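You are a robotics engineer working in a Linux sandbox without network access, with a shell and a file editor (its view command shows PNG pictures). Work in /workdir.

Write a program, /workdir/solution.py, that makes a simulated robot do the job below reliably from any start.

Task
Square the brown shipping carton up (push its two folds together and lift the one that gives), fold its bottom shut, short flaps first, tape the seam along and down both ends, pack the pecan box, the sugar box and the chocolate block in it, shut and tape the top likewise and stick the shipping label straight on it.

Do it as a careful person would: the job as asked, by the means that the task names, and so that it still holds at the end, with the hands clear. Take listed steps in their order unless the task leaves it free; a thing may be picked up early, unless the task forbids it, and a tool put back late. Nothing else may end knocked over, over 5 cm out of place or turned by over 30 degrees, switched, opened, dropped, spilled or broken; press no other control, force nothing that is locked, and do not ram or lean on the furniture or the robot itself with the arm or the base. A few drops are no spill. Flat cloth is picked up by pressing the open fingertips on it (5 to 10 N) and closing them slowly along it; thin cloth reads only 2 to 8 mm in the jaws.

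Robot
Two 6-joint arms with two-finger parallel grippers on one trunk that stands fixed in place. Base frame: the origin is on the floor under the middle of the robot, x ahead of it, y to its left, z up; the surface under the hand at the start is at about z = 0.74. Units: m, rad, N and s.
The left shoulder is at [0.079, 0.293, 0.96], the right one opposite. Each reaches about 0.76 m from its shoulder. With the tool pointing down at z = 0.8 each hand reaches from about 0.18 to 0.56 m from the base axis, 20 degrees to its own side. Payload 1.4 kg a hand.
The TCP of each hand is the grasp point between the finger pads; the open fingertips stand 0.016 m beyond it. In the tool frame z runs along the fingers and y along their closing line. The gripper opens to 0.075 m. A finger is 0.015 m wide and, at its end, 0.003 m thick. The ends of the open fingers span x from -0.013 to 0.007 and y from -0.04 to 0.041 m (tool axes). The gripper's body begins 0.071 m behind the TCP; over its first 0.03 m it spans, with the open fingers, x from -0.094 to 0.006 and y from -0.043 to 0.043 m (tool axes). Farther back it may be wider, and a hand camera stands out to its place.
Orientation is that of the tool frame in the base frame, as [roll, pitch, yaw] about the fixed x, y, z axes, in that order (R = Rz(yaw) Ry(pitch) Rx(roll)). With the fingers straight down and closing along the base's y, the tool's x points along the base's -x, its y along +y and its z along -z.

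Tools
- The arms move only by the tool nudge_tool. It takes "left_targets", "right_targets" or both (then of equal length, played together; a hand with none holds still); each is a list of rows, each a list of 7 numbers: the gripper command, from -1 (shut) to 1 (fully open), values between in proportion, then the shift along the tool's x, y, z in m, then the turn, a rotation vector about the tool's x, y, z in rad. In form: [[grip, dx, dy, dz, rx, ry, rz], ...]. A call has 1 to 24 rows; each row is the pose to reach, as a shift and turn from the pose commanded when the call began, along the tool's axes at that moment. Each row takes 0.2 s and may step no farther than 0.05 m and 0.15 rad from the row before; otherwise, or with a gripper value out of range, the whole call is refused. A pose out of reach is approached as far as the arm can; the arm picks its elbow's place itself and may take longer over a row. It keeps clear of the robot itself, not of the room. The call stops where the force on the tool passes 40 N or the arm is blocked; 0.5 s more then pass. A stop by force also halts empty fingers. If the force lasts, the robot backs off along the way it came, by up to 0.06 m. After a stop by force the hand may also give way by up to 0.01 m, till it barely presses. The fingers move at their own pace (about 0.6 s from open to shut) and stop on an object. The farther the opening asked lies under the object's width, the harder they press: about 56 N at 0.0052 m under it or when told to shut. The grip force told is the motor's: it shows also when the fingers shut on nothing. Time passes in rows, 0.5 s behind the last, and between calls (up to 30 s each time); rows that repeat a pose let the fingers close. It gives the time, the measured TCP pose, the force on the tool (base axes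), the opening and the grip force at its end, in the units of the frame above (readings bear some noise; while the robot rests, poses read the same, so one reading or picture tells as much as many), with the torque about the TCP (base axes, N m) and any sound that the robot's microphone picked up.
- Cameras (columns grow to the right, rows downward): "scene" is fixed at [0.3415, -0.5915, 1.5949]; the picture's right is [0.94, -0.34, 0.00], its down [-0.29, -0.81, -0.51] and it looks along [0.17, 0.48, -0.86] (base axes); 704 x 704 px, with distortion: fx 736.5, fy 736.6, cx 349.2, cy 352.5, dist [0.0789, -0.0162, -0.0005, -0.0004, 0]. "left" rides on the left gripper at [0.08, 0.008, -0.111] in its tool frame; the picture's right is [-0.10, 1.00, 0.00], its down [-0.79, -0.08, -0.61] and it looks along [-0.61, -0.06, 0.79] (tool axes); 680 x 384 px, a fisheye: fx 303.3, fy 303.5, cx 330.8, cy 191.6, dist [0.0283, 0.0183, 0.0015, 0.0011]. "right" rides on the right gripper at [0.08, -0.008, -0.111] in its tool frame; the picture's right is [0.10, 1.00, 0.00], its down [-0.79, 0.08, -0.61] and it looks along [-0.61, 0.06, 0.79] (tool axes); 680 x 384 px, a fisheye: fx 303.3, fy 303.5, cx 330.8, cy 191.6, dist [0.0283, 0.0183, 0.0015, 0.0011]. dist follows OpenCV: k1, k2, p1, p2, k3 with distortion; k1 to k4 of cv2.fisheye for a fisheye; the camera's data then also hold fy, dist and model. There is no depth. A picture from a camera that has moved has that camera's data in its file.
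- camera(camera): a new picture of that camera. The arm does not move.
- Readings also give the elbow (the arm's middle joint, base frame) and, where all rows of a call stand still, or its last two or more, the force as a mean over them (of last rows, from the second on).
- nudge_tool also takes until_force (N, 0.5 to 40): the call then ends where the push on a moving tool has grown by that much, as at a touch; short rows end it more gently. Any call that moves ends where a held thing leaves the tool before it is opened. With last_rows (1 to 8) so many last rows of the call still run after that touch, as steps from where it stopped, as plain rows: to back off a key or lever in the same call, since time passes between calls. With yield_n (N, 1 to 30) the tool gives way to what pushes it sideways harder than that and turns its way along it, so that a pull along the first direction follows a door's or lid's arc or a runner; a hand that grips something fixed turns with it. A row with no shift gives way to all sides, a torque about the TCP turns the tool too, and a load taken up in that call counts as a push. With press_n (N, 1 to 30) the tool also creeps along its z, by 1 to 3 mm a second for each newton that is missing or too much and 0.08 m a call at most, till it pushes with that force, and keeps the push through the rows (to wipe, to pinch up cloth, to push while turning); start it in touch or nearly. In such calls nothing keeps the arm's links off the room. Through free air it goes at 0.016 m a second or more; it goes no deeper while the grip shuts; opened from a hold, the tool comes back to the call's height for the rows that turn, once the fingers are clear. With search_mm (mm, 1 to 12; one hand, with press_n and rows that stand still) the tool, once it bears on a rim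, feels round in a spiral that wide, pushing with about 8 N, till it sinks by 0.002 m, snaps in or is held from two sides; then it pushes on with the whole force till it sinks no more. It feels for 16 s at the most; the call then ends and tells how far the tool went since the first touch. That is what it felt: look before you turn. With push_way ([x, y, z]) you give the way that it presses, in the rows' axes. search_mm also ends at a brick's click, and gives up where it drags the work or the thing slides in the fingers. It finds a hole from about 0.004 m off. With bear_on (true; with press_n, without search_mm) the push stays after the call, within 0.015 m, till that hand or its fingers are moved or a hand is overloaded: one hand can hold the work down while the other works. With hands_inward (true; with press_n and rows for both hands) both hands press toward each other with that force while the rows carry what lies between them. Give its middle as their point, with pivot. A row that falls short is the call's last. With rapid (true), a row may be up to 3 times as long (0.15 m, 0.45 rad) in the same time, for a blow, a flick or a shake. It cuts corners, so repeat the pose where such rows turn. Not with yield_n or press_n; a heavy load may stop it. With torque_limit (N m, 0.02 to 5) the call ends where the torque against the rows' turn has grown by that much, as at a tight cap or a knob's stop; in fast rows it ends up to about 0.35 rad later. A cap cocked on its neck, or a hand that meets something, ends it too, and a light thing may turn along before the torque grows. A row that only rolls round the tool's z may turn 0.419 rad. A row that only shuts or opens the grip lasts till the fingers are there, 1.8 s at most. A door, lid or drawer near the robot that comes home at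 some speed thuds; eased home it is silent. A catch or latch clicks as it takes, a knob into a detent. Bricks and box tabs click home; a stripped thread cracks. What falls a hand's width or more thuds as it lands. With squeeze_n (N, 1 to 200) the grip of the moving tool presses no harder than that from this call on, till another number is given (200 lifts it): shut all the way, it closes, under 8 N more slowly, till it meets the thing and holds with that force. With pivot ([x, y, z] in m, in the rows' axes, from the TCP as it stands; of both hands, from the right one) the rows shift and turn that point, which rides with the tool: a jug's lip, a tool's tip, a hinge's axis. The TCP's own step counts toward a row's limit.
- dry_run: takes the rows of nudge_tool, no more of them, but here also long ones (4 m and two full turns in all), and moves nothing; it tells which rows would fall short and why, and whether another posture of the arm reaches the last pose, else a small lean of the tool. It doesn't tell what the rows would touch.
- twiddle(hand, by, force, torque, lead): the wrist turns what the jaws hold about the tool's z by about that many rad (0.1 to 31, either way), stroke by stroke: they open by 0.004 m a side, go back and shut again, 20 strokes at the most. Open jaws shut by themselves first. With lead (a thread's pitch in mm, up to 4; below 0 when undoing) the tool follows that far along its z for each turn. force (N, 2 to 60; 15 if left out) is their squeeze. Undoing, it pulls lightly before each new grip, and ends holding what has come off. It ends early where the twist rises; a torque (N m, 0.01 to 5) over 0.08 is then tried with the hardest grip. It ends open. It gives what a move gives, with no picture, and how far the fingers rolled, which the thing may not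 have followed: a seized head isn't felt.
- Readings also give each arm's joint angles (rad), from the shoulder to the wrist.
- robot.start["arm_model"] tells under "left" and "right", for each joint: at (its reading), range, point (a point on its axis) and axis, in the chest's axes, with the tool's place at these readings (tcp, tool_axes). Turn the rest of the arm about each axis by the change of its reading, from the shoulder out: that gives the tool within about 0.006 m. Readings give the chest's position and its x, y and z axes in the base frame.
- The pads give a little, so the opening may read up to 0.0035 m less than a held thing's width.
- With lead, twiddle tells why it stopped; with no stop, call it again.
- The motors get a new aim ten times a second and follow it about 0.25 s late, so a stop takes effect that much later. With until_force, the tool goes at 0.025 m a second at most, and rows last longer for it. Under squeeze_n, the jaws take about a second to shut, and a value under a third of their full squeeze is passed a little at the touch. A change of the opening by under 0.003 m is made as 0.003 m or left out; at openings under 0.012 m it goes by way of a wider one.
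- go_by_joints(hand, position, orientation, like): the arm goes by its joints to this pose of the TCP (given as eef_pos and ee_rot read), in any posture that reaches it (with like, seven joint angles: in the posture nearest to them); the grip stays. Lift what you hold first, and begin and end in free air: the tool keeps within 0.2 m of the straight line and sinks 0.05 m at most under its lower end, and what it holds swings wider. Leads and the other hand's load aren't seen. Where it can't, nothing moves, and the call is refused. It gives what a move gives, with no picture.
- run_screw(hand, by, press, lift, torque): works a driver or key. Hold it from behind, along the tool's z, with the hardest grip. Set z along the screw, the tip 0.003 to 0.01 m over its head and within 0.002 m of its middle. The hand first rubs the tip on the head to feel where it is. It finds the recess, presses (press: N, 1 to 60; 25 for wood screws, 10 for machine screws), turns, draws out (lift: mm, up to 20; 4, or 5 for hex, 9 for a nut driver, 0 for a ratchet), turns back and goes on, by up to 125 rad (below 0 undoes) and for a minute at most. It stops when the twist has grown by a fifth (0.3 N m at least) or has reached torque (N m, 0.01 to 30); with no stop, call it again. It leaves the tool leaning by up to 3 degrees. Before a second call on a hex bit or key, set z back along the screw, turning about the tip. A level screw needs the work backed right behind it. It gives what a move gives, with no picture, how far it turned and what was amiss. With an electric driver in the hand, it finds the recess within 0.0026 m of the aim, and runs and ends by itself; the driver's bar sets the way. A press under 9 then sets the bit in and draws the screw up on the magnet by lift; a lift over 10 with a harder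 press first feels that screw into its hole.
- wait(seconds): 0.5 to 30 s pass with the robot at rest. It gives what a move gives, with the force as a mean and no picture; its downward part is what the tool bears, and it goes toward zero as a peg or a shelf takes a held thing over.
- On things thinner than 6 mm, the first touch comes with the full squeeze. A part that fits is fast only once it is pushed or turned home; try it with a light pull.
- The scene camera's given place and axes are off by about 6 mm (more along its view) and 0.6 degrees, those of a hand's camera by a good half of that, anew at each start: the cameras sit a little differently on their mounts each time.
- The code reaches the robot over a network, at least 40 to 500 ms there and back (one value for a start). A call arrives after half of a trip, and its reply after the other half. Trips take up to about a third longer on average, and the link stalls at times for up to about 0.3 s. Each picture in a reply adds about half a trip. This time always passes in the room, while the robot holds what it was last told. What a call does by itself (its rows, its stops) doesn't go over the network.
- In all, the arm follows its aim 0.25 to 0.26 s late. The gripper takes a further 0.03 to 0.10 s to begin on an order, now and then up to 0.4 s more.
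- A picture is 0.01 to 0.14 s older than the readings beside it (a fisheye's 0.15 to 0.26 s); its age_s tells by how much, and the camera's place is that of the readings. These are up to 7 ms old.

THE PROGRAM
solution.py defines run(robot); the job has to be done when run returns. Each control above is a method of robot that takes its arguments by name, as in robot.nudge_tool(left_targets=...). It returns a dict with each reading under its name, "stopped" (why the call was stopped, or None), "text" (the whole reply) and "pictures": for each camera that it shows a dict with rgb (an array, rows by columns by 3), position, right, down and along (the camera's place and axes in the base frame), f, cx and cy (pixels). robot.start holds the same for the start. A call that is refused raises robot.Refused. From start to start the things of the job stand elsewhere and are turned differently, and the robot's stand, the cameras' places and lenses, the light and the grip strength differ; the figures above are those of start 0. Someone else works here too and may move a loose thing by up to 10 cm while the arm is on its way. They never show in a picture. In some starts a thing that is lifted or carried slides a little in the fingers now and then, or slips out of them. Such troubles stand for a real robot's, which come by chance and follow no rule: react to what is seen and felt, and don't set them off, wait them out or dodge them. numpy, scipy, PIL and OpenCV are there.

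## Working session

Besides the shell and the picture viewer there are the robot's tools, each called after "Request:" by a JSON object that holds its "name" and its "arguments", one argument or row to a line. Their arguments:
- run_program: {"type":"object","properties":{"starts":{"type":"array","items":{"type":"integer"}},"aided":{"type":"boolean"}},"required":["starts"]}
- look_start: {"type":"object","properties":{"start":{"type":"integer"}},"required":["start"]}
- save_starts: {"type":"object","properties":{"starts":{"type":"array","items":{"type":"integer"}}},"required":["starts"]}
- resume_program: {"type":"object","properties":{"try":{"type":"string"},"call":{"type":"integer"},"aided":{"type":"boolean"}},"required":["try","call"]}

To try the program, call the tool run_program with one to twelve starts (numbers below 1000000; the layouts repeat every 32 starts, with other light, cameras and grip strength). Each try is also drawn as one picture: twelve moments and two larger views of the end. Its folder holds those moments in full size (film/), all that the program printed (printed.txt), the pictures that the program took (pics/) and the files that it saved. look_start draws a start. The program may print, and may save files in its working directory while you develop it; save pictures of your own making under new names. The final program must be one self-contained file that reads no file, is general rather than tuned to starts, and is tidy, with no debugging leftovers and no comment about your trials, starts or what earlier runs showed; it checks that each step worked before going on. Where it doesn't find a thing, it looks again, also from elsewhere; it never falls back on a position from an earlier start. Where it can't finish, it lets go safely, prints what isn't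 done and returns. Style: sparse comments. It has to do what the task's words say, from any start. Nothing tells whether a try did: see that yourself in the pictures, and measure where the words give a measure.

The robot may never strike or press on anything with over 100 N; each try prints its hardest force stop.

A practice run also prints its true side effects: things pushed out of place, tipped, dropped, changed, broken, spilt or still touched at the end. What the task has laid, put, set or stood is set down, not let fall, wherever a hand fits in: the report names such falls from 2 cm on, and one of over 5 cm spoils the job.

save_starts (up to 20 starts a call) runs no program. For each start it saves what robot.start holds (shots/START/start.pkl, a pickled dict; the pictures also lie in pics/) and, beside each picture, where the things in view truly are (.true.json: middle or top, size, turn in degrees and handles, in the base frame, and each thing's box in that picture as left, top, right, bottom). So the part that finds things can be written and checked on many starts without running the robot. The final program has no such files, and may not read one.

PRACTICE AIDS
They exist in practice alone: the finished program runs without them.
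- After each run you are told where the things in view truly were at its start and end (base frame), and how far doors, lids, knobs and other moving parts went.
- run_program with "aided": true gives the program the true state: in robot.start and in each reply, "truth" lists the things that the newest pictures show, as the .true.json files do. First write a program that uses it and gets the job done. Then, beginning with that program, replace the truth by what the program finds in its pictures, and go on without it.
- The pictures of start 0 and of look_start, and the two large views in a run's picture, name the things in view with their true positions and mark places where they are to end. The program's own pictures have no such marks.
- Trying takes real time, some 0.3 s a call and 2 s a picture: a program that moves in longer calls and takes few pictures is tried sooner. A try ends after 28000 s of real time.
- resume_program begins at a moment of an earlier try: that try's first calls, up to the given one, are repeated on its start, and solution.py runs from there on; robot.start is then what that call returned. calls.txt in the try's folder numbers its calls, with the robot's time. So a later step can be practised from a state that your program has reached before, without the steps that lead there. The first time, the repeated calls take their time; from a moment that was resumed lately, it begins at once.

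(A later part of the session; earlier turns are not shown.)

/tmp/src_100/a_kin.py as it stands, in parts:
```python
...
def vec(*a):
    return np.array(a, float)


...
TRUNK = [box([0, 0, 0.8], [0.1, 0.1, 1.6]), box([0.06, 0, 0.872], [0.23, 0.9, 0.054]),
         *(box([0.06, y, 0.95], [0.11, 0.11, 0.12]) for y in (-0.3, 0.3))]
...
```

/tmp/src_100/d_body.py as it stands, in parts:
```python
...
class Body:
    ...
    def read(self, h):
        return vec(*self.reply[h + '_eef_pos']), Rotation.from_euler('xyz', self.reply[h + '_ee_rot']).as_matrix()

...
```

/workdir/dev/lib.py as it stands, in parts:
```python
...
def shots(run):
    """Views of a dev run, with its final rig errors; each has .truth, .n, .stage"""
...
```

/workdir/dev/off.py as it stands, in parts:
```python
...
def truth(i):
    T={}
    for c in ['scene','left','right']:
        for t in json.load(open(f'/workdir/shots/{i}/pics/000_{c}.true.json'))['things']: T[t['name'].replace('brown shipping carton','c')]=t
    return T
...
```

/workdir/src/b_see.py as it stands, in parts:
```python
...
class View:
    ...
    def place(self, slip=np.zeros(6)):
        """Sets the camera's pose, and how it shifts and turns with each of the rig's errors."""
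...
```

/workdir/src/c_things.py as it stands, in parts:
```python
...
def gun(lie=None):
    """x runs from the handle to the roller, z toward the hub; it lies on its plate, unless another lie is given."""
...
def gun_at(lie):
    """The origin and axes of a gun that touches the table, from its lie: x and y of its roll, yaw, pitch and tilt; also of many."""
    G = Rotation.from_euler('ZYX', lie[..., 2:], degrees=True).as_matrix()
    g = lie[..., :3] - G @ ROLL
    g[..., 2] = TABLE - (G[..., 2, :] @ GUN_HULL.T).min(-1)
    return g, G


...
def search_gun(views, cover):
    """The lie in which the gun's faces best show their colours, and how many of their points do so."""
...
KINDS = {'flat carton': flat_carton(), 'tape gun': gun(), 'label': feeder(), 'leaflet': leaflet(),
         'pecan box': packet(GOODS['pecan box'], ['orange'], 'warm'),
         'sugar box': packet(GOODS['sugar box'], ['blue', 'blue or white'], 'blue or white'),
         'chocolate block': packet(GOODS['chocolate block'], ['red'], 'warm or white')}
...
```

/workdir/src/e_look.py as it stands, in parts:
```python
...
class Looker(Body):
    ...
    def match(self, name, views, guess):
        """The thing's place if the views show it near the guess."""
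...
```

```bash
cd /workdir; cat src/b_see.py | sed -n 1,278p; cat dev/sim.py
```

```text
# ---------------------------------------------------------------- cameras

JOINT_DOUBT = rad(vec(1, 1, 1, 2.5, 2.5, 2.5))
SAG_DOUBT = rad(vec(0.01, 0.06, 0.08, 1, 0.7, 0.5))
MOUNT_DOUBT = vec(0.003, 0.003, 0.003, 0.007, 0.007, 0.007)
SCENE_DOUBT = vec(0.008, 0.008, 0.01, 0.012, 0.012, 0.012)
SHOT_DOUBT = vec(0.001, 0.001, 0.001, 0.004, 0.004, 0.004)
TABLE_POINTS = lattice([box([0.48, 0, TABLE], [0.32, 1, 0])], 0.018)


class Rig:
    """What the readings are off by: each arm's joint zeros, sag and camera mount, and the scene camera's place."""
    PART = {'left': slice(0, 18), 'right': slice(18, 36), 'scene': slice(36, 42)}
    DOUBT = np.r_[np.tile(np.r_[JOINT_DOUBT, SAG_DOUBT, MOUNT_DOUBT], 2), SCENE_DOUBT]

    def __init__(self):
        self.error = np.zeros(len(self.DOUBT))
        self.greys = {name: [vec(100, 100, 100)] for name in self.PART}

    def offsets(self, h, q):
        error = self.error[self.PART[h]]
        return error[:6] + error[6:12] * own_weight(h, q)

    def joints(self, h, read):
        """The true joint angles at a pose as the robot reads it."""
        q = ik(h, *read)[0]
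        return q + self.offsets(h, q)

    def reading(self, h, pose):
        """What the robot reads at a true pose."""
        q = ik(h, *pose)[0]
        return fk(h, q - self.offsets(h, q - self.offsets(h, q)))


class View:
    """One picture, with the robot's posture when it was taken."""

    def __init__(self, name, picture, read, hands, rig):
        self.name, self.read, self.hands, self.rig = name, read, hands, rig
        u, _, v = np.linalg.svd(np.column_stack([picture['right'], picture['down'], picture['along']]))
        self.told = vec(*picture['position']), u @ v
        self.f, self.c = vec(picture['f'], picture.get('fy', picture['f'])), vec(picture['cx'], picture['cy'])
        self.k, self.fisheye = vec(*picture.get('dist', [0] * 5)), picture.get('model') == 'fisheye'
        self.rgb = cv2.GaussianBlur(np.asarray(picture['rgb'])[..., :3].astype(np.float32), (0, 0), 0.8)
        self.size = vec(self.rgb.shape[1], self.rgb.shape[0])
        self.maps, self.clear = {}, None
        self.place()
        self.grey = self.table_grey()
        rig.greys[name].append(self.grey)

    def place(self, slip=np.zeros(6)):
        """Sets the camera's pose, and how it shifts and turns with each of the rig's errors."""
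        error, (p, R), self.chain = self.rig.error[Rig.PART[self.name]], self.told, np.eye(6)
        self.q = {h: self.rig.joints(h, self.read[h]) for h in SIDE}
        if self.name in SIDE:
            (p0, R0), (p1, R1) = self.read[self.name], fk(self.name, self.q[self.name])
            p, R = p1 + R1 @ R0.T @ (p - p0), R1 @ R0.T @ R
            P, A = axes(self.name, self.q[self.name])
            turns = np.vstack([np.cross(A, p - P).T, A.T])
            self.chain = np.hstack([turns, turns * own_weight(self.name, self.q[self.name]), np.kron(np.eye(2), R1)])
        twist = self.chain[:, -6:] @ error[-6:] + slip
        self.p, self.R = p + twist[:3], rotv(twist[3:]) @ R

    def project(self, P):
        q, k = (P - self.p) @ self.R, self.k
        if self.fisheye:
            r = np.maximum(np.hypot(q[..., 0], q[..., 1]), 1e-9)
            t = np.minimum(np.arctan2(r, q[..., 2]), 1.5)
            return q[..., :2] * (t * np.polyval([*k[3::-1], 1], t * t) / r)[..., None] * self.f + self.c
        x, y = np.moveaxis(np.clip(q[..., :2] / np.maximum(q[..., 2:], 1e-3), -1.2, 1.2), -1, 0)
        r2 = x * x + y * y
        g = 1 + r2 * (k[0] + r2 * (k[1] + r2 * k[4]))
        return np.stack([x * g + 2 * k[2] * x * y + k[3] * (r2 + 2 * x * x),
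                         y * g + k[2] * (r2 + 2 * y * y) + 2 * k[3] * x * y], -1) * self.f + self.c

    def inside(self, uv, rim=3):
        within = ((uv > rim) & (uv < self.size - 1 - rim)).all(-1)
        return within & (norm(uv - self.c, axis=-1) < 1.1 * self.f[0] - rim)

    def robot(self):
        B = np.vstack([arm_balls(h, self.q[h], self.hands[h]) for h in SIDE])
        return B[norm(B[:, :3] - self.p, axis=1) > B[:, 3] + 0.04]

    def hidden(self, P, boxes=(), margin=0.006):
        """Which points the robot or one of the boxes hides."""
        B = self.robot()
        to, far = B[:, :3] - self.p, norm(P - self.p, axis=-1)
        along = np.clip((P - self.p) / far[:, None] @ to.T, 0, far[:, None])
        miss = (to * to).sum(1) - 2 * along * ((P - self.p) / far[:, None] @ to.T) + along * along
        grown = [(c, R, half + margin) for c, R, half in [*boxes, *TRUNK]]
        return (miss < (B[:, 3] + margin) ** 2).any(1) | (struck(self.p, P, grown) < 1)

    def table_grey(self):
        """The colour that the bare table has in this picture, else the one that it mostly has."""
        uv = self.project(TABLE_POINTS)
        u, v = uv[self.inside(uv) & ~self.hidden(TABLE_POINTS)].astype(int).T
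        rgb, grey = self.rgb[v, u] + 1, np.median(self.rig.greys[self.name], 0)
        for within in (0.16, 0.08, 0.05):
            plain = rgb[norm(rgb / rgb.mean(1, keepdims=True) - grey / grey.mean(), axis=1) < within]
            if len(plain) < 80:
                break
            grey = np.median(plain / plain.mean(1, keepdims=True), 0) * np.median(plain.mean(1))
        return grey

    def map(self, colour):
        """How much each pixel is of this colour, from 0 to 1."""
        if colour not in self.maps:
            rgb = self.rgb / self.grey.astype(np.float32) + 0.03
            total = rgb.sum(-1)
            r, g, b = np.moveaxis(rgb / total[..., None], -1, 0)
            self.maps[colour] = COLOURS[colour](r - b, r - g, total / 3).astype(np.float32)
        return self.maps[colour]

    def bears_out(self, colour, P):
        """Above 0 where a point shows the colour, below where it does not, and 0 where it is out of sight."""
        if self.clear is None:
            self.clear, B = np.ones(self.rgb.shape[:2], np.uint8), self.robot()
            B = B[(B[:, :3] - self.p) @ self.R[:, 2] > 0.02]
            for (u, v), r in zip(self.project(B[:, :3]), self.f[0] * (B[:, 3] + 0.004) / norm(B[:, :3] - self.p, axis=1)):
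                cv2.circle(self.clear, (int(u), int(v)), int(r), 0, -1)
        uv = self.project(P)
        u, v = np.moveaxis(np.clip(uv, 0, self.size - 1).astype(int), -1, 0)
        return self.inside(uv) * self.clear[v, u] * (self.map(colour)[v, u] - 0.35)

    def sample(self, colour, uv):
        flat = uv.reshape(-1, 2).astype(np.float32)
        pad = np.vstack([flat, np.zeros((-len(flat) % 1024, 2), np.float32)]).reshape(-1, 1024, 2)
        return cv2.remap(self.map(colour), pad, None, cv2.INTER_LINEAR).ravel()[:len(flat)].reshape(uv.shape[:-1])


def ramp(x, low, high):
    return np.clip((x - low) / (high - low), 0, 1)


COLOURS = {
    'warm': lambda warm, red, light: ramp(warm, 0.01, 0.15),
    'tint': lambda warm, red, light: ramp(warm, 0, 1),
    'plain': lambda warm, red, light: ramp(-warm, -0.13, -0.03),
    'card': lambda warm, red, light: ramp(warm, 0.05, 0.14) * ramp(warm - 1.5 * red, -0.01, 0.03),
    'orange': lambda warm, red, light: ramp(warm, 0.23, 0.3) * ramp(warm - red, 0.06, 0.12),
    'red': lambda warm, red, light: ramp(red - 0.55 * warm, 0.01, 0.07),
    'blue': lambda warm, red, light: ramp(-warm, 0.05, 0.14) * ramp(light, 0.3, 0.6),
    'blue or white': lambda warm, red, light: np.maximum(ramp(-warm, 0.02, 0.14), ramp(light, 1.2, 1.7)),
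    'warm or white': lambda warm, red, light: np.maximum(ramp(warm, 0.01, 0.15), ramp(light, 1.2, 1.6)),
    'white': lambda warm, red, light: ramp(light, 1.1, 1.7),
    'slate': lambda warm, red, light: ramp(-warm, 0.005, 0.045) * ramp(-light, -1.1, -0.85),
}


def struck(eye, P, boxes):
    """Where the rays from the eye through the points first meet a box, as a share of the way to the point."""
    first = np.full(len(P), np.inf)
    for c, R, half in boxes:
        o, d = (eye - c) @ R, (P - eye) @ R + 1e-12
        a, b = (-half - o) / d, (half - o) / d
        enter, leave = np.minimum(a, b).max(1), np.maximum(a, b).min(1)
        first = np.where((enter < leave) & (enter > 0), np.minimum(first, enter), first)
    return first


# ---------------------------------------------------------------- fitting shapes to pictures

def edge_marks(boxes, step):
    """Places along the boxes' edges: (box, point in its half sizes, axis of the edge)."""
    marks = []
    for i, (_, _, half) in enumerate(boxes):
        for axis, signs in itertools.product(range(3), itertools.product((-1, 1), repeat=2)):
            n = int(round(2 * half[axis] / step))
            marks += [(i, np.insert(vec(*signs), axis, (2 * j + 1) / n - 1), axis) for j in range(n)]
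    return [np.array(column) for column in zip(*marks)]


def marked(boxes, marks):
    c, R, half = (np.array(column)[marks[0]] for column in zip(*boxes))
    return c + np.einsum('nij,nj->ni', R, half * marks[1]), R[np.arange(len(R)), :, marks[2]]


def outline(view, boxes, marks, cover):
    """The marks that lie on the visible outline, with their pixels and outward normals."""
    P, along = marked(boxes, marks)
    keep = np.flatnonzero(view.inside(view.project(P), 6))
    P, side = P[keep], np.cross(along[keep], P[keep] - view.p) / view.f[0]
    hit = np.array([np.isfinite(struck(view.p, P + t * side, boxes)) for t in (-4, -1.5, -0.3, 0.3, 1.5, 4)])
    sign = (hit[1] & ~hit[3:].any(0)) * 1 - (hit[4] & ~hit[:3].any(0))
    good = (sign != 0) & (norm(side, axis=1) * view.f[0] > 0.2 * norm(P - view.p, axis=1))
    good[good] = ~view.hidden(P[good], cover)
    keep, P, side = keep[good], P[good], side[good] * sign[good, None]
    uv = view.project(P)
    normal = (view.project(P + 1e-4 * along[keep]) - uv) @ [[0, 1], [-1, 0]]
    normal *= np.sign((normal * (view.project(P + side) - uv)).sum(1, keepdims=True)) / norm(normal, axis=1, keepdims=True)
    return keep, uv, normal


def find_edges(view, colour, uv, normal, reach):
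    """How far out along each normal the colour ends; NaN where it doesn't."""
    t = np.arange(-reach - 4, reach + 5)
    line = uv[:, None] + t[:, None] * normal[:, None]
    profile = np.where(view.inside(line, 1), view.sample(colour, line), np.nan)
    drop = np.lib.stride_tricks.sliding_window_view(profile, 7, axis=1) @ vec(0.2, 0.4, 0.4, 0, -0.4, -0.4, -0.2)
    drop, t, rows = np.nan_to_num(drop), t[3:-3], np.arange(len(uv))
    i = 1 + np.argmax((drop * (1 - 0.5 * (t / (reach + 1)) ** 2))[:, 1:-1], axis=1)
    a, b, c = drop[rows, i - 1], drop[rows, i], drop[rows, i + 1]
    return np.where(b > 0.25, t[i] + np.clip((a - c) / (2 * np.minimum(a - 2 * b + c, -1e-6)), -1, 1), np.nan)


def fit(views, shape, guess, doubt, cover=(), reach=(14, 8, 4, 3), step=0.012, rig=None):
    """Moves shape(values), a dict of boxes by colour, onto its outline in the views; with rig, corrects that too.

    Returns the values, the share of the outline that was found where it should be, and the length looked at.
    """
    n, values, slips = len(guess), np.array(guess, float), np.zeros((len(views), 6))
    marks = {colour: edge_marks(boxes, step) for colour, boxes in shape(values).items()}
    prior = 1 / np.r_[doubt, Rig.DOUBT if rig else [], np.tile(SHOT_DOUBT, len(views))] ** 2
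    for far in reach:
        parts, rows, misses = shape(values), [], []
        tried = [shape(values + 1e-3 * d) for d in np.diag(doubt)]
        for colour, boxes in parts.items():
            P = marked(boxes, marks[colour])[0]
            dP = np.stack([(marked(t[colour], marks[colour])[0] - P) / (1e-3 * d) for t, d in zip(tried, doubt)], -1)
            for i, view in enumerate(views):
                keep, uv, normal = outline(view, boxes, marks[colour], cover)
                if not len(keep):
                    continue
                G = np.column_stack([((view.project(P[keep] + 1e-5 * e) - uv) * normal).sum(1) / 1e-5 for e in np.eye(3)])
                twist = -np.hstack([G, np.cross(P[keep] - view.p, G)])
                J = np.zeros((len(keep), len(prior)))
                J[:, :n] = np.einsum('ni,nij->nj', G, dP[keep])
                J[:, len(prior) - 6 * (len(views) - i):][:, :6] = twist
                if rig:
                    J[:, n:][:, Rig.PART[view.name]] = twist @ view.chain
                rows.append(J)
                misses.append(find_edges(view, colour, uv, normal, far))
        if not rows:
            return values, 0.0, 0.0
        J, miss = np.vstack(rows), np.concatenate(misses)
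        found = np.isfinite(miss)
        J, miss, move = J[found], miss[found], np.zeros(len(prior))
        now = np.r_[values - guess, rig.error if rig else [], slips.ravel()]
        for scale in np.geomspace(far, max(1, far / 5), 4):
            w = 1 / (4 + far) / (1 + ((miss - J @ move) / scale) ** 2) ** 2
            move = np.linalg.solve(J.T * w @ J + np.diag(prior), J.T * w @ miss - prior * now)
        values = values + move[:n]
        slips += move[-slips.size:].reshape(slips.shape)
        if rig:
            rig.error += move[n:-slips.size]
        for view, slip in zip(views, slips):
            view.place(slip)
    fit.slips = slips  # DEV
    for view in views:
        view.place()
    return values, (np.abs(miss - J @ move) < 2).sum() / len(found), step * len(found)


def search(views, parts, centre, spread, tries=1500):
    """The (x, y, yaw) about centre at which the parts, a dict of boxes by colour, best lie on their colours."""
    rng = np.random.default_rng(0)
    clouds = {}
    for colour, boxes in parts.items():
        P = lattice([(c, R, half * 0.92) for c, R, half in boxes], max(half.max() for _, _, half in boxes) / 5)
        clouds[colour] = P[rng.permutation(len(P))[:160]]

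    def score(poses):
        c, s, total = cos(poses[:, 2:]), sin(poses[:, 2:]), 0
        for colour, P in clouds.items():
            W = np.stack([poses[:, :1] + c * P[:, 0] - s * P[:, 1], poses[:, 1:2] + s * P[:, 0] + c * P[:, 1], 0 * c + P[:, 2]], -1)
            total = total + sum(view.bears_out(colour, W).mean(1) for view in views)
        return total / len(clouds)

    poses = vec(*centre) + rng.uniform(-1, 1, (tries, 3)) * spread
    shake = np.minimum(spread, vec(0.02, 0.02, 25))
    for _ in range(7):
        scores = score(poses)
        best = poses[np.argsort(-scores)[:20]]
        poses = np.vstack([best, np.repeat(best, 12, 0) + rng.normal(size=(240, 3)) * shake])
        poses, shake = np.clip(poses, np.subtract(centre, spread), np.add(centre, spread)), shake * 0.65
    return best[0]


"""Kinematic stand-in: sim.py starts... ; prints troubles, least clearances and joint margins per stage"""
import sys,inspect,traceback,os
exec(open('/workdir/dev/lib.py').read())
L=pickle.load(open('/workdir/dev/layouts.pkl','rb'))
class Fake:
    class Refused(Exception): pass
    def __init__(s,st):
        s.r={k:v for k,v in st.items() if k!='pictures'}; s.start=dict(s.r); s.n=0; s.rows=0
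    def nudge_tool(s,**kw):
        s.n+=1; s.r['stopped']=None; s.r['heard']='rip snap'
        for h in SIDE:
            rows=kw.get(h+'_targets')
            if not rows: continue
            A=np.vstack([np.zeros(7),rows]); assert 1<=len(rows)<=24
            assert norm(np.diff(A[:,1:4],axis=0),axis=1).max()<=0.05
            assert max(norm(logr(rotv(a).T@rotv(b))) for a,b in zip(A[:,4:],A[1:,4:]))<=0.15
            p,R=vec(*s.r[h+'_eef_pos']),rpy(s.r[h+'_ee_rot'])
            s.r[h+'_eef_pos']=p+R@A[-1,1:4]; s.r[h+'_ee_rot']=Rotation.from_matrix(R@rotv(A[-1,4:])).as_euler('xyz'); s.r[h+'_width']=(A[-1,0]+1)*0.0375
        s.rows+=len(A)-1
        return dict(s.r)
    def wait(s,seconds): s.n+=1; return dict(s.r)
def caller(skip=('move','go','both','jaws','settle','step','caller','withdraw','to','rows')):
    f=sys._getframe()
    while f.f_code.co_name in skip: f=f.f_back
    return '%s:%d'%(f.f_code.co_name,f.f_lineno) if f.f_code.co_name!='travel' else 'travel<%s:%d'%(f.f_back.f_code.co_name,f.f_back.f_lineno)
class Sim(Job):
    pics=0
    def say(s,*a,**k):
        if LOUD: print('   ',*[np.round(x,3) if isinstance(x,(np.ndarray,float)) else x for x in a])
    def peek(s,*a): pass
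    log_off=log_match=log_carton=log_stroke=checkpoint=peek_gun=peek
    def skip(s,i): s.stage=i; return i>LAST
    def failed(s,name,t): s.notes.append('FAIL[%d] %s @%s'%(s.stage,t,' '.join('%s:%d'%(f.name,f.lineno) for f in traceback.extract_tb(t.__traceback__)[1:5]))); raise StopIteration
    def shoot(s,name): s.pics+=1
    def calibrate(s):
        for n,p in s.true.items(): s.note(n,p)
    def match(s,name,views,guess): s.note(name,guess); return guess
    def seek(s,name,views): return s.places[name]
    def match_carton(s,views,k,**kw): return k.put(k.place),1
    def gun_in_hand(s,grip): return grip
    def sight_roller(s,k,grip): return k
    def taped(s): return True
    def see_label(s,*a): return np.zeros(3)
    def push_folds(s,pose,*steps,**o): s.both(pose,*steps,**o); return 0
    def tip(s,h,*a):
        return super().tip(h,*a)
    def press_flap(s,h,name,pose,counter):
        k=s.carton; f=5.5 if name in SIDE else 8.5
        for a,x in((0,0),(24,f),(41,f),(58,f),(75,f),(90,f+4)): s.move({h:[pose(k,h,a,x,max(0,a-24))],OTHER[h]:[counter(x*cos(a-14))]},step=0.01)
        return k
    def note_flaps(s,before,tips):
        if before.upper[0]<30 and len(tips)==2 and o.get('one'): s.expect(s.carton._replace(upper=(0,0,0,0)))
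    def drag_flat(s):
        goal=s.flat_spot(s.places['flat carton']); old=s.find
        seen=[]
        def find(name,*a):
            if seen: s.note(name,goal)
            seen.append(1); return old(name,*a)
        s.find=find; r=super().drag_flat(); s.find=old; return r
    def jaws(s,h,opening,**o):
        super().jaws(h,opening,**o); f=sys._getframe(1)
        if opening==0 and 'squeeze_n' in o: s.reply[h+'_width']=s.robot.r[h+'_width']=f.f_locals.get('width',0.003*(s.stage<11))
    def move(s,ways,step=0.015,turn=0.1,*a,**kw):
        rows=s.rows(ways,step,turn); who=caller()
        if not who.startswith('travel'):
          n=len(next(iter(rows.values())))
          for i in range(0,n,2) if n>1 else [0]:
            B={}
            for h in SIDE:
                q,m=ik(h,*(rows[h][i] if h in rows else s.aim(h))); B[h]=arm_balls(h,q,s.shape(h))
                if h not in rows: continue
                if m<0.0: s.worst(who,h[0]+' limit',m*100)
                for name,boxes in {**s.world,'trunk':TRUNK}.items():
                    b=B[h][:len(s.shape(h))] if name=='trunk' else B[h]
                    if name in('carton','flat carton','table') or (name==sys._getframe(2).f_locals.get('name')): continue
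                    if name=='tape gun' and who.split(':')[0] in('close_in','let_gun_go','shift_gun'): continue
                    d=(distance(boxes,b[:,:3])-b[:,3]).min()
                    if d<0: s.worst(who,h[0]+' '+name,d*1e3)
            d=apart(*B.values())
            if d<0.0: s.worst(who,'arms',d*1e3)
        return super().move(ways,step,turn,*a,**kw)
    def worst(s,who,what,d): key='[%d]%s %s'%(s.stage,who.split(':')[0] if not LOUD else who,what); s.bad[key]=min(s.bad.get(key,0),d)
    def expect(s,k):
        super().expect(k); P=lattice(k.plates(),0.02)
        for name,boxes in s.world.items():
            if name not in('carton','table') and (d:=distance(boxes,P).min())<0: s.worst(caller(('expect','caller','see_carton')),'carton in '+name,d*1e3)
if os.path.exists('/workdir/dev/sim_extra.py'): exec(open('/workdir/dev/sim_extra.py').read())
o=dict(a.split('=') for a in sys.argv[1:] if '=' in a); LAST=int(o.get('last',99)); LOUD=int(o.get('loud',0))
for n in [int(a) for a in sys.argv[1:] if '=' not in a] or range(32):
    job=Sim(Fake(pickle.load(open(f'/workdir/shots/{n}/start.pkl','rb')))); job.true=L[n]; job.notes=[]; job.bad={}; t=time.time()
    try: job.work()
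    except StopIteration: pass
    except Exception: job.notes.append(traceback.format_exc()[-700:])
    print(n,'calls %d rows %d pics %d %.0fs'%(job.robot.n,job.robot.rows,job.pics,time.time()-t),'; '.join('%s %d'%x for x in job.bad.items() if x[1]<=-1),*job.notes,flush=True)
```

```bash
cd /workdir; cat > /tmp/t5.py <<'EOF'
exec(open('/workdir/dev/lib.py').read())
class J(Looker):
    def __init__(s): s.kinds=dict(KINDS); s.places={}; s.world={'table':[]}
    def log_match(s,name,guess,place,share,length): print('   match',place.round(3),'%.2f %.2f'%(share,length))
for run,ns in [('100_start10',(72,73)),('100_start5',(73,74)),('100_start1',(70,71)),('100_start31',(72,73)),('101_start34',range(590,605)),('101_start39',range(502,513)),('099_start22',(229,230))][int(sys.argv[1])::2]:
    S,_=shots(run); S=[s for s in S if s.n in ns][-8:]
    T=[s.truth['red tape gun'] for s in S if 'red tape gun' in s.truth]; t=T[-1]
    V=[s() for s in S]; t0=time.time(); lie,sc=search_gun(V,TRUNK); g,G=gun_at(lie)
    h=g+G@vec(-0.0935,-0.017,0)
    print(run,[(s.name[0],s.n) for s in S],lie.round(2),'e',((g-t['centre'])*1e3).round(),'handle e',((h-t['handles'][0])*1e3).round(),'true tilt',t['tilt'],'score %.0f'%sc,'%.1fs'%(time.time()-t0),flush=True)
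    j=J(); j.kinds['tape gun']=gun(lie); p=j.match('tape gun',V,lie[:3])
    if p is not None:
        g,G=gun_at(np.r_[p,lie[3:]]);h=g+G@vec(-0.0935,-0.017,0); print('   after e',((g-t['centre'])*1e3).round(),'handle e',((h-t['handles'][0])*1e3).round())
EOF
python3 /tmp/t5.py 0 > /tmp/o1.txt 2>&1 & python3 /tmp/t5.py 1 > /tmp/o2.txt 2>&1; wait; cat /tmp/o1.txt /tmp/o2.txt
```

```text
100_start10 [('s', 72), ('r', 73)] [  0.6   -0.33 148.34   0.32 177.67] e [-1. 13.  2.] handle e [-5.  8.  8.] true tilt 176 score 43 1.2s
   match [  0.595  -0.326 149.527] 0.79 0.68
   after e [-5. 18.  2.] handle e [-8. 15.  8.]
100_start1 [('s', 70), ('r', 71)] [   0.54   -0.17 -165.59  -22.51  -89.66] e [-19.  -3.  -4.] handle e [-18.  -6.  -2.] true tilt 92 score 73 1.1s
   match [   0.548   -0.172 -166.235] 0.60 1.57
   after e [-14.  -1.  -4.] handle e [-13.  -5.  -2.]
101_start34 [('s', 594), ('r', 595), ('s', 597), ('r', 598), ('s', 600), ('r', 601), ('s', 603), ('r', 604)] [   0.58   -0.26 -165.9   -20.61  -89.5 ] e [-9. -5.  3.] handle e [-9. -5.  3.] true tilt 90 score 133 4.1s
   match [   0.576   -0.258 -166.344] 0.63 3.81
   after e [-10.  -6.   3.] handle e [-10.  -7.   3.]
099_start22 [('s', 229), ('r', 230)] [  0.7   -0.3  122.04  -7.27 106.96] e [-25.  -9.   1.] handle e [-19.  -5.  -1.] true tilt 115 score 31 1.1s
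   match [  0.691  -0.3   125.524] 0.54 0.76
   after e [-28. -12.   1.] handle e [-17.  -5.  -1.]
100_start5 [('s', 73), ('r', 74)] [  0.7   -0.14 141.73 -31.97  99.8 ] e [ 52. 158.  79.] handle e [19. 73. 20.] true tilt 177 score 15 1.2s
   match [  0.697  -0.146 139.341] 0.12 0.47
100_start31 [('s', 72), ('r', 73)] [  0.64  -0.25 175.63 -21.16 -88.45] e [-30. -12.   3.] handle e [-30.  -7.   2.] true tilt 90 score 41 1.1s
   match [  0.635  -0.247 172.407] 0.47 1.17
   after e [-31. -15.   3.] handle e [-31. -15.   2.]
101_start39 [('s', 502), ('r', 503), ('s', 505), ('r', 506), ('s', 508), ('r', 509), ('s', 511), ('r', 512)] [   0.57   -0.16 -146.1   -17.95  -47.5 ] e [-15.  -9.   2.] handle e [-18.  -7.   1.] true tilt 49 score 133 4.2s
   match [   0.571   -0.163 -149.571] 0.53 3.10
   after e [-15.  -9.   2.] handle e [-14. -11.   1.]
```

```bash
cd /workdir; grep -h -i "reach" runs/101_start*/printed.txt runs/099_start*/printed.txt runs/098_start*/printed.txt | cut -c1-400 | head -20; cat src/f_fold.py
```

```text
# ---------------------------------------------------------------- folding

FLAT_PLACE, TUCK_PLACE, SEAM_PLACE, ROLL_PLACE = vec(0.42, 0.02, 0), vec(0.41, -0.04, 10), vec(0.45, 0, 65), vec(0.47, 0, 76)
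RING = np.array([vec(0.14 * cos(a), 0.14 * sin(a), z) for a in range(0, 360, 10) for z in (TABLE + 0.01, FEEDER_TOP)])
PAD, ASTRIDE, PRISING, SLIDING = vec(0.007, 0, 0.016), 0.045, 0.016, 47
ALONG_FOLDS = 0, -0.03, 0.03
LONG_FLAP = {'left': 'far', 'right': 'near'}
SQUEEZE = (17, 15), (22, 18), (30, 18), (38, 16), (45, 14), (48, 13), (55, 13), (65, 11.5), (75, 10), (85, 9), (95, 8.5)


def between(a, b, n):
    return np.linspace(a, b, n)


def near(place, reach, step, turns=(0,)):
    """Places round this one."""
    ticks = np.arange(-reach, reach + 1e-6, step)
    return [place + shift for shift in itertools.product(ticks, ticks, turns)]


def shifted(place, left, ahead=0.0):
    return place + Rz(place[2]) @ vec(ahead, left, 0)


def fingertip(h, place, point, tilt, force=(0, 0, 0), pitch=20, at=TIP):
    """A fingertip at a point given about the flat carton's middle."""
    G = Rz(place[2])
    return touch(h, vec(*place[:2], TABLE) + G @ point, G @ Rx(-SIDE[h] * tilt) @ Ry(-pitch) @ DOWN, G @ force, at)


def pressing(h, start, place, down, ahead=np.zeros(3), up=0.0):
    """A fingertip on this hand's half of the flat carton, at a spot that was well clear of the trunk at the start."""
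    out = np.clip(0.32 - start[0] + SIDE[h] * 0.11 * sin(start[2]), 0.01, 0.08)
    return fingertip(h, place, vec(out, SIDE[h] * 0.11, 0.011 + up), 10, Rz(-place[2]) @ ahead - down * Z)


def folds(angle):
    """The left fold and the right one, once the walls have opened by this angle."""
    left = vec(0, 0.19, CARD)
    return left, left + vec(0, -LENGTH - WIDTH * cos(angle), WIDTH * sin(angle))


def slid(place, angle, share=1.0):
    """The carton slides to the right as it opens, so that it needs no more room than it did flat."""
    return shifted(place, -share * WIDTH * (1 - cos(np.clip(angle, SLIDING, 90)) / cos(SLIDING)))


def prop(place, angle, force, up):
    """The edge of the left fingertips in the crease of their fold. At first they stand on the table as a stop."""
    A, C = folds(angle)
    push = force * unit(C - A)
    height, load = (-0.003, vec(0, min(0, 4 + push[1]), -8 * (up == 0))) if angle < SLIDING else (0.004, push * (0, 1, 0.7))
    return fingertip('left', place, A + (height + up) * Z, np.interp(angle, [55, 105], [25, 57]), load, 14, PAD - 0.003 * Y)


def prise(h, place, angle, force=0.0, down=0.0, off=0.0, up=0.0):
    """One right fingertip in the crease of its fold; it gets its height from the other, which rests on the table."""
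    A, C = folds(angle)
    return prop(place, angle, force, up) if h == 'left' else fingertip(
        h, place, C + vec(0, -off, up - 0.002), 25, force * unit(A - C) - down * Z, 12, PAD + (0.003 + PRISING / 2) * Y)


def squeeze(h, place, angle, force=0.0, off=0.0, up=0.0):
    """Once the walls have parted, the shut right fingers lie against their fold."""
    A, C = folds(angle)
    return prop(place, angle, force, up) if h == 'left' else fingertip(
        h, place, C + vec(0, -0.004 * ramp(angle, 20, 90) - off, up - 0.012), np.interp(angle, [20, 90], [7, -15]), force * unit(A - C))


def overbend(place, angle, force, up=0.0):
    slant = np.interp(angle, [105, 135], [22, 5])
    return fingertip('right', place, folds(angle)[1] + vec(0, -0.006, up - 0.006), -20, force * vec(0, sin(slant), -cos(slant)))


def pinch(k, name, angle, along, lean, roll):
    """The jaws across a flap; lean turns the fingers in the flap's plane."""
    hinge, d, n = k.flap(name, angle)
    side = k.v if name in SIDE else k.u
    z = side * sin(lean) - d * cos(lean)
    return hinge + 0.057 * d + along * side, frame(z, cross(roll * n, z))


def poke(k, h, angle, force=0.0, facing=0.0, off=0.0, r=0.056):
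    """Shut fingers on this hand's short flap, r from its hinge; they push square to a flap at the angle facing."""
    hinge, d, n = k.flap(h, angle)
    R = k.R @ Ry(-15) @ Rx(-SIDE[h] * np.interp(angle, [30, 100], [35, 22])) @ DOWN
    return touch(h, hinge + r * d + (0.004 + off) * n - 0.02 * k.v, R, -force * k.flap(h, facing)[2])


def tuck(k, h, angle, force=0.0, off=0.0):
    """Likewise, but turned to reach down into the carton."""
    hinge, d, n = k.flap(h, angle)
    s, Q, lean = SIDE[h], k.R @ Ry(-8), np.interp(angle, [50, 135], [38, 25])
    z = Q @ vec(0, -s * sin(lean), -cos(lean))
    return touch(h, hinge + 0.043 * d + (0.002 + off) * n + 0.01 * k.v, frame(z, cross(s * Q @ X, z)), -force * n, PAD)


def shove(k, h, angle, force=0.0, facing=90.0, off=0.0, ahead=np.zeros(3), r=None, u=0.065, tilt=None):
    """Shut fingers on this hand's long flap, with the seam running toward the robot."""
    hinge, d, n = k.flap(LONG_FLAP[h], angle)
    R = k.R @ Rz(-90) @ Rx(-SIDE[h] * (tilt or np.interp(angle, [30, 90], [45, 30]))) @ Ry(-20) @ DOWN
    point = hinge + (r or np.interp(angle, [0, 70], [0.054, 0.06])) * d + (0.004 + off) * n + u * k.u
    return touch(h, point, R, ahead - force * k.flap(LONG_FLAP[h], facing)[2])


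def on_flap(k, name, tip):
    """The angle to which a fingertip at this point has taken a flap, and how far it is from the hinge."""
    hinge, up, out = k.flap(name, 0)
    inward, high = (hinge - tip) @ out, (tip - hinge) @ up
    return deg(np.arctan2(inward, high)), np.hypot(inward, high)


def astride(k, force=0.0, off=0.0, up=0.0):
    """The left fingers on both sides of their long flap: one backs it, the other holds the near short flap down."""
    point = k.at(WIDTH / 2 + CARD + off, 0.075 + 1.6 * max(0, up - 0.015), up - 0.008)
    return touch('left', point, k.R @ Rz(-90) @ Rx(-5) @ Ry(-53) @ DOWN, -force * k.v - 2 * (up == 0) * Z, TIP + ASTRIDE / 2 * Y)


def span(k, v, u, force, z=0.002):
    """The left hand's fingertips on the shut flaps; its jaws open across the seam."""
    return touch('left', k.at(v, u, z), k.R @ Rz(-90) @ Ry(-35) @ DOWN, -force * Z, PAD)


def clasp(h, place, angle, clear=0.0, force=0.0, off=0.0):
    """Level fingers on a long wall: the left tip is a pivot, and the open right jaws roll the carton about it."""
    k = carton(place, Rx(angle), SHUT, OPEN)
    slant, lean = (14, 31) if h == 'left' else (angle + 48, np.interp(angle, [0, 30, 90], [11, 7, 4]))
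    n, T = SIDE[h] * k.v, Rz(place[2] - 90) @ Ry(slant)
    z = T[:, 0] * sin(lean) - n * cos(lean)
    point = k.c + clear * Z + (WIDTH / 2 + CARD + 0.002 + off) * n + 0.035 * k.u + 0.01 * k.R[:, 2]
    return touch(h, point, Rz(np.clip(place[2], 74, 84) - place[2]) @ frame(z, cross(-T[:, 2], z)), 0.5 * (clear > 0) * Z - force * n)


class Folder(Looker):
    """Handles the carton."""

    def both(self, pose, *steps, **options):
        """Moves both hands through pose(hand, *step)."""
        self.move({h: [pose(h, *step) for step in steps] for h in SIDE}, **options)

    def gap(self, P, place, *but):
        """How far points about a place stay from the things on the table."""
        return distance(self.boxes('table', *but), P @ Rz(place[2]).T + vec(*place[:2], 0)).min()

    def carton_spot(self, place, swing=0.0):
        """The place nearest to this one with room for the carton to turn, and to swing this far to the right."""
        return choose(near(place, 0.06, 0.01), lambda p: norm((p - place) * (1.5, 1, 0)) / 8,
                      lambda p: (self.gap(RING, shifted(p, -far), 'carton', 'flat carton') for far in {0, swing}), 0.015)

    def room_at_folds(self, place):
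        for pose, *steps in ((prise, (2, 0, 0, 0.03, 0.001)), (prise, (2, 0, 0, 0.03, 0.05), (10, 26)), (squeeze, (12, 0, 0.01), (60, 12), (95, 9))):
            for h in SIDE:
                yield self.ease(h, [pose(h, slid(place, step[0]), *step) for step in steps], ('table', 'flat carton', 'carton'), 0)

    def flat_spot(self, now):
        """Where to square the carton: near the usual place, with room for it and for both hands."""
        P = lattice(KINDS['flat carton'].solid, 0.02)

        def cost(option):
            place, along = option
            return 0.04 * norm((place - FLAT_PLACE) * (1.5, 1, 0.004)) + 0.05 * abs(along) - 0.001 * (place is now)

        def worth(option):
            place, along = option
            yield place[0] - 0.388
            yield 0.007 + self.gap(P, place, 'flat carton')
            yield from self.room_at_folds(shifted(place, 0.014, along))
            yield from (0.012 + self.gap(P, p, 'flat carton') for p in between(place, now, 5)[1:4])
            yield from (self.ease(h, [pressing(h, now, place, 8, -3 * X)], ('table', 'flat carton'), 0) for h in SIDE)

        return choose(itertools.product([now, *near(FLAT_PLACE, 0.14, 0.02, (0, -10, 10, -20, 20))], ALONG_FOLDS), cost, worth, 0.012)[0]

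    def drag_flat(self):
        """Slides the flat carton under two fingertips to where it can be squared."""
        place = self.find('flat carton', SIDE)
        goal = self.flat_spot(place)
        for _ in range(4):
            self.say('flat', place, '->', goal, choose.most)  # DEV
            if norm((goal - place) * (1, 1, 0.002)) < 0.015:
                break
            for h in SIDE:
                self.travel(h, pressing(h, place, place, 0, up=0.05), 0)
            if self.still_there('flat carton', 'scene', *SIDE):
                way = {h: pressing(h, place, goal, 0)[0] - pressing(h, place, place, 0)[0] for h in SIDE}
                self.both(pressing, (place, place, 0), (place, place, 8))
                self.move({h: [pressing(h, place, p, 8, 3.5 * unit(way[h])) for p in between(place, goal, 5)] for h in SIDE}, step=0.012)
                self.move({h: [self.pose(h), back(self.pose(h), 0.05)] for h in SIDE})
            place = self.find('flat carton', SIDE)
        return place

    def push_folds(self, pose, *steps, step=0.012):
        """Takes both hands through (place, angle, force) steps; gives how much farther apart they are than the folds would be."""
        self.both(pose, *steps, step=step, at_once=True)
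        spare = norm(self.tip('left') - self.tip('right')) - norm(np.subtract(*folds(steps[-1][1])))
        self.peek('push %s spare %d lag %s' % (steps[-1][1:], spare * 1e3, [round(norm(self.sent[h][0] - self.read(h)[0]) * 1e3) for h in SIDE]))  # DEV
        if spare < -0.04 and steps[-1][1] < SLIDING:
            raise Trouble('a fingertip has slid off its fold')
        return spare

    def part_walls(self, place):
        """Pushes the flat carton's folds together and lifts the right one."""
        self.approach(*((h, prise(h, place, 2, 0, 0, 0.03, 0.05), opening) for h, opening in (('left', 0), ('right', PRISING))))
        self.both(prise, (place, 2, 0, 0, 0.03, 0.018))
        self.both(prise, (place, 2, 0, 5, 0.03), step=0.005)
        down = (2, 3, 1.2)[self.attempt % 3]
        self.both(prise, (place, 2, 0, down, 0.03), step=0.003)
        self.both(prise, (place, 2, 2, down), (place, 2, 8, 3), step=0.003)
        shut = self.push_folds(prise, (place, 7, 14), (place, 7, 17))
        spare = self.push_folds(prise, *((place, *step) for step in ((8, 22), (9, 27), (12, 27), (22, 22), (33, 18))), step=0.009)
        self.both(prise, (place, 20, 12), (place, 12, 5), (place, 12, 0, 0, 0.02))
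        if spare > shut + 0.008:
            raise Trouble('the folds do not give')
        self.jaws('right', 0)

    def bend_over(self, place):
        """Holds the walls well past upright, so that they spring back to square."""
        tip = (self.tip('right') - vec(*place[:2], TABLE)) @ Rz(place[2])
        angle = 180 - deg(np.arcsin(np.clip((tip[2] + 0.008) / WIDTH, 0.8, 0.96)))
        place = shifted(place, tip[1] + 0.006 - folds(angle)[1][1])
        self.go('right', overbend(place, angle, 8))
        self.withdraw('left', 0.1, aside=0.055 * Rz(place[2]) @ Y)
        self.go('right', *(overbend(place, a, 10) for a in between(angle, 139, 4)[1:]))
        self.wait(15)
        self.peek('over %d' % angle)  # DEV
        self.go('right', *(overbend(place, *step) for step in ((110, 5), (90, 0, 0.005), (75, 0, 0.04))))

    def square(self):
        angle = 90 + self.carton.skew if self.carton else 0
        flat, angle = angle < 8.5, max(angle, 12)
        if flat:
            if self.carton:
                self.note('flat carton', self.carton.place)
                del self.world['carton']
            self.carton = None
            place = self.drag_flat()
            del self.world['flat carton']
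            self.expect(carton(place, LYING, OPEN, OPEN)._replace(skew=-88.0).put(place))
        place, share = shifted(self.carton.place, 0.014 + WIDTH / 2 * (cos(90 + self.carton.skew) - 1)), np.interp(angle, [15, 35], [1, 0])
        outcomes = [self.carton._replace(skew=float(a - 90)).put(shifted(slid(place, a + 30, share), WIDTH / 2 * (1 - cos(a)))) for a in (90, 65, 40, 10)]
        place = shifted(place, 0, choose(ALONG_FOLDS, lambda a: 0.05 * abs(a), lambda a: self.room_at_folds(shifted(place, 0, a)), 0.012))
        self.say('at folds', place, choose.most)  # DEV
        with self.handling(*outcomes, skew=12):
            if flat:
                self.part_walls(place)
            else:
                self.approach(*((h, squeeze(h, place, angle, 0, 0.03, 0.06), 0) for h in SIDE))
                self.both(squeeze, (place, angle, 0, 0.03, 0.018), (place, angle, 0, 0.03), step=0.008)
            self.both(squeeze, (place, angle, 0, 0.012), (place, angle, 3), step=0.008)
            self.peek('seated')  # DEV
            for low, high in ((0, SLIDING), (SLIDING, 80), (80, 100)):
                steps = [(slid(place, a, share), a, min(force, 3 + 2.5 * (a - angle))) for a, force in SQUEEZE if max(low, angle) < a < high]
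                if steps and self.push_folds(squeeze, *steps, step=0.009) > 0.035:
                    raise Trouble('the folds do not give')
            self.bend_over(place)
        if not -2.5 < self.carton.skew < 8:
            raise Trouble('the carton is not square')

    def lug(self, h, poses):
        """Pinches a flap at the first pose, and takes the carton through the others."""
        self.approach((h, back(poses[0], 0.055), 0.05))
        self.go(h, poses[0])
        self.jaws(h, 0, squeeze_n=200)
        if not 0.001 < self.width(h) < 0.008:
            raise Trouble('no flap came between the fingers')
        self.go(h, *poses[1:])
        self.peek('lugged')  # DEV
        self.withdraw(h, 0.06, 0.05)

    def best_grasp(self, options):
        """Of (handicap, hand, poses) the hand and the poses that suit the arm best."""
        def whole(poses):
            return [back(poses[0], 0.055), *poses, back(poses[-1], 0.035)]

        return choose(options, lambda o: 0.01 * (o[0] - min(0.35, margin(o[1], whole(o[2])))),
                      lambda o: [self.ease(o[1], whole(o[2]), ('carton', 'table'), 0.03)], 0.005)[1:]

    def swivel(self, place, within=0.025):
        """Drags the standing carton by a long flap to a place, unless it is there."""
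        for _ in range(4):
            k = self.carton
            if norm((k.place - place) * (1, 1, 0.003)) < within:
                return
            way = [k.put(p) for p in between(k.place, place, 5)]
            with self.handling(way[-1], k):
                self.lug(*self.best_grasp(
                    (0.005 * abs(flex) + abs(along) + 0.001 * abs(lean), h, [pinch(s, name, flex, along, lean, roll) for s in way])
                    for h, name, along, lean, flex, roll in itertools.product(
                        SIDE, ('near', 'far'), (-0.05, 0, 0.05), (-40, -20, 0, 20, 40), (0, -12), (1, -1))))

    def stand_up(self):
        """Lifts the lying carton by its uppermost bottom flap, and sets it down on its top flaps."""
        k = self.carton._replace(skew=0.0)
        goal = self.carton_spot(TUCK_PLACE)

        def way(s, lean, swing, dip, flex):
            places = [k.place + (goal - k.place) * vec(t, t, 0) + ramp(t, 0.3, 1) * (s * swing - k.place[2]) * Z for t in between(0, 1, 8)]
            steps = [(k.put(p, Ry(84 * t - 84), 0.018), -7) for p, t in zip(places, between(0, 1, 8))]
            steps += [(k.put(places[-1], STANDING, -0.002), 0), (k.put(goal, STANDING), flex)]
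            first = pinch(k, 'far', 0, 0, -s * lean, s)[0], pinch(k, 'far', -dip, 0, -s * lean, s)[1]
            return [first, *(pinch(c, 'far', angle, 0, -s * lean, s) for c, angle in steps)]

        options = [(0.002 * abs(lean - 35) + 0.002 * abs(s * swing - goal[2]) + 0.004 * (dip + flex), h, way(s, lean, swing, dip, flex))
                   for (h, s), lean, swing, dip, flex in itertools.product(SIDE.items(), (30, 40, 50), (10, 20, 30), (15, 25), (0, 8))]
        with self.handling(k.put(goal, STANDING), k, skew=6):
            self.lug(*self.best_grasp(options))
        if self.carton.R[2, 2] < 0.5:
            raise Trouble('the carton still lies on its side')

    def press_flap(self, h, name, pose, counter):
        """Pushes a flap down with the force that it asks for, while the other hand holds against that; gives the carton as it has slid."""
        k, other, out = self.carton, OTHER[h], self.carton.flap(name, 0)[2]
        angle, force = 4, 2
        self.move({h: [pose(k, h, 0), pose(k, h, angle, force, 0)], other: [counter(0), counter(force)]}, step=0.01)
        start = self.tip(other)
        for _ in range(18):
            now = k._replace(c=k.c + ((self.tip(other) - start) @ out) * out)
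            reached, r = on_flap(now, name, self.tip(h))
            self.say('shoved %d %d' % (angle, reached), 'r', r, 'slid', (now.c - k.c) @ out, '%.1f' % force, quiet=True)  # DEV
            if not 0.022 < r < 0.085 or reached > 110:
                raise Trouble('the fingertip has slid off the flap')
            if angle == 90 and reached > 72:
                self.move({h: [pose(now, h, 90, min(force + 4, 13), 90)], other: [counter(0)]}, step=0.01)
                return now
            force = np.clip(force + 0.2 * (angle - 4 - reached), 0, 14)
            angle, facing = min(90, reached + 19), reached + 11 + np.clip((r - 0.056) / 0.002, -8, 8)
            self.move({h: [pose(now, h, angle, force, facing)], other: [counter((force + 1) * cos(facing))]}, step=0.01)
        raise Trouble('a flap does not go down')

    def note_flaps(self, before, tips):
        """The short flaps spring back by some 45 degrees from where the fingertips have taken them."""
        k, angles = self.carton, dict(zip(SIDE, before.upper))
        for h, tip in tips.items():
            reached, r = on_flap(k, h, tip)
            angles[h] = np.clip(reached - 45 if r > 0.022 else 0, angles[h], 90)
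        self.say('flaps', np.round(list(angles.values())))  # DEV
        self.expect(k._replace(upper=(*angles.values(), *k.upper[2:])))

    def poke_flaps(self):
        k, tips = self.carton, {}
        with self.handling(k._replace(upper=(50, 50, 0, 0), skew=0.0), k, flaps=(15, 15, 3, 3)):
            self.approach(*((h, poke(k, h, 0, off=0.03), 0) for h in SIDE))
            self.both(partial(poke, k), (5, 1), (10, 2.5), (20, 4), (35, 4.5, 12), (65, 4.5, 45), (95, 4, 85), step=0.012)
            self.wait(3)
            self.peek('poked')  # DEV
            tips = {h: self.tip(h) for h in SIDE}
            self.both(partial(poke, k), (70,), (45, 0, 0, 0.01), (20, 0, 0, 0.04))
        self.note_flaps(k, tips)

    def poke_flap(self, h):
        """Folds the one short flap that still stands, with the other hand behind the opposite wall."""
        k, other, tips = self.carton, OTHER[h], {}
        with self.handling(k._replace(upper=tuple(50 if name == h else angle for name, angle in zip(FLAPS, k.upper))), k, flaps=(15, 15, 3, 3)):
            self.approach((h, poke(k, h, 0, off=0.03), 0), (other, poke(k, other, 0, off=0.03, r=-0.012), 0))
            now = self.press_flap(h, h, poke, partial(poke, k, other, 0, r=-0.012))
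            self.wait(3)
            tips = {h: self.tip(h)}
            self.move({h: [poke(now, h, 70), poke(now, h, 35, off=0.03)], other: [poke(now, other, 0, off=0.04, r=0.01)]})
        self.note_flaps(k, tips)

    def tuck_flaps(self):
        k, angles, tips = self.carton, dict.fromkeys(SIDE, 138), {}
        with self.handling(k._replace(upper=TUCKED), k, flaps=(10, 10, 3, 3)):
            self.approach(*((h, tuck(k, h, 45, off=0.035), 0) for h in SIDE))
            self.both(partial(tuck, k), (50,), (90, 4), (115, 5), (138, 6), step=0.012)
            for _ in range(3):
                angles = {h: min(165, angles[h] + 0.8 * (147 - max(110, on_flap(k, h, self.tip(h, PAD))[0]))) for h in SIDE}
                self.move({h: [tuck(k, h, angles[h], 6)] for h in SIDE}, step=0.008)
            self.wait(15)
            self.peek('tucked %d %d' % tuple(angles.values()))  # DEV
            tips = {h: self.tip(h, PAD) for h in SIDE}
            self.both(partial(tuck, k), (110,), (80,), (50, 0, 0.03))
        self.note_flaps(k, tips)

    def fold_short(self):
        """Folds both short flaps in, so far that they stay level once they have sprung back."""
        self.swivel(self.carton_spot(TUCK_PLACE))
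        if max(self.carton.upper[:2]) < 30:
            self.poke_flaps()
        for h, angle in zip(SIDE, self.carton.upper):
            if angle < 30:
                self.poke_flap(h)
        if min(self.carton.upper[:2]) > 30:
            self.tuck_flaps()
        if min(self.carton.upper[:2]) < 70:
            raise Trouble('a short flap has not stayed down')

    def fold_long(self):
        """Folds the long flaps down one by one, each against the other hand, and lets them spring half open."""
        k = self.carton
        with self.handling(*(k._replace(upper=(90, 90, *angles)) for angles in ((55, 55), (55, 0), (0, 0), (0, 55))), flaps=(1, 1, 10, 10)):
            self.approach(('left', astride(k, off=0.02, up=0.05), ASTRIDE))
            self.go('left', astride(k, off=0.02, up=0.025), astride(k, off=0.01))
            self.travel('right', shove(k, 'right', 0, off=0.03), 0)
            k = self.press_flap('right', 'near', shove, partial(astride, k))
            self.expect(k._replace(upper=(90, 90, 55, k.upper[3])))
            self.go('left', astride(k, off=0.02), astride(k, off=0.02, up=0.05))
            self.travel('left', shove(k, 'left', 0, off=0.03), 0)
            k = self.press_flap('left', 'far', shove, lambda force: shove(k, 'right', 90, 10 + 0.8 * force, ahead=0.7 * force * k.v))
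            self.wait(12)
            self.both(partial(shove, k), (70,), (45, 0, 0, 0.015))
        if min(self.carton.upper[2:]) < 40:
            raise Trouble('a long flap is not folded')

    def roll_on_end(self):
        """Lifts the carton between both hands, and rolls it forward by a quarter turn."""
        k, force = self.carton, 7
        goal = self.carton_spot(ROLL_PLACE)
        with self.handling(carton(goal - vec(0.02, 0, 0), ON_END, OPEN, SHUT), k.put(goal)):
            self.approach(*((h, clasp(h, k.place, 0, off=0.03), opening) for h, opening in (('left', 0), ('right', 0.068))))
            self.both(clasp, (k.place, 0), (k.place, 0, 0, force), (goal, 0, 0.008, force), step=0.01, turn=0.06)
            self.both(clasp, *((goal, angle, 0.012, force) for angle in between(7.5, 90, 12)), step=0.012, turn=0.07)
            self.peek('rolled')  # DEV
            self.both(clasp, (goal, 90, -0.004, force), (goal, 90, -0.002), (goal, 90, 0, 0, 0.03), step=0.008)

    def roll_upright(self):
        """Lifts the carton by its uppermost top flap, so that it swings upright."""
        k = self.carton
        goal = self.carton_spot(TUCK_PLACE, 0.035)

        def way(lean):
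            steps = [(k.put(k.place + (goal - k.place) * vec(t, t, ramp(t, 0.3, 1)), Rx(90 * t - 90), 0.015), 18 * t) for t in between(0, 1, 7)]
            steps += [(k.put(goal, STANDING), 8), (k.put(goal, STANDING, -0.001), 0)]
            return [pinch(k, 'right', 0, 0, lean, -1),
                    *(loaded('right', *pinch(s, 'right', a, 0, lean, -1), (s.c, 1.2 * Z)) for s, a in steps)]

        with self.handling(k.put(goal, STANDING), k):
            self.lug(*self.best_grasp([(0.004 * abs(lean - 22), 'right', way(lean)) for lean in (12, 22, 32)]))

    def turn_over(self):
        if self.carton.lower == OPEN:
            self.roll_on_end()
        if self.carton.lower == SHUT and self.carton.R[2, 2] < 0.5:
            self.roll_upright()
        if self.carton.lower == OPEN or self.carton.R[2, 2] < 0.5:
            raise Trouble('the carton is not upright')
```

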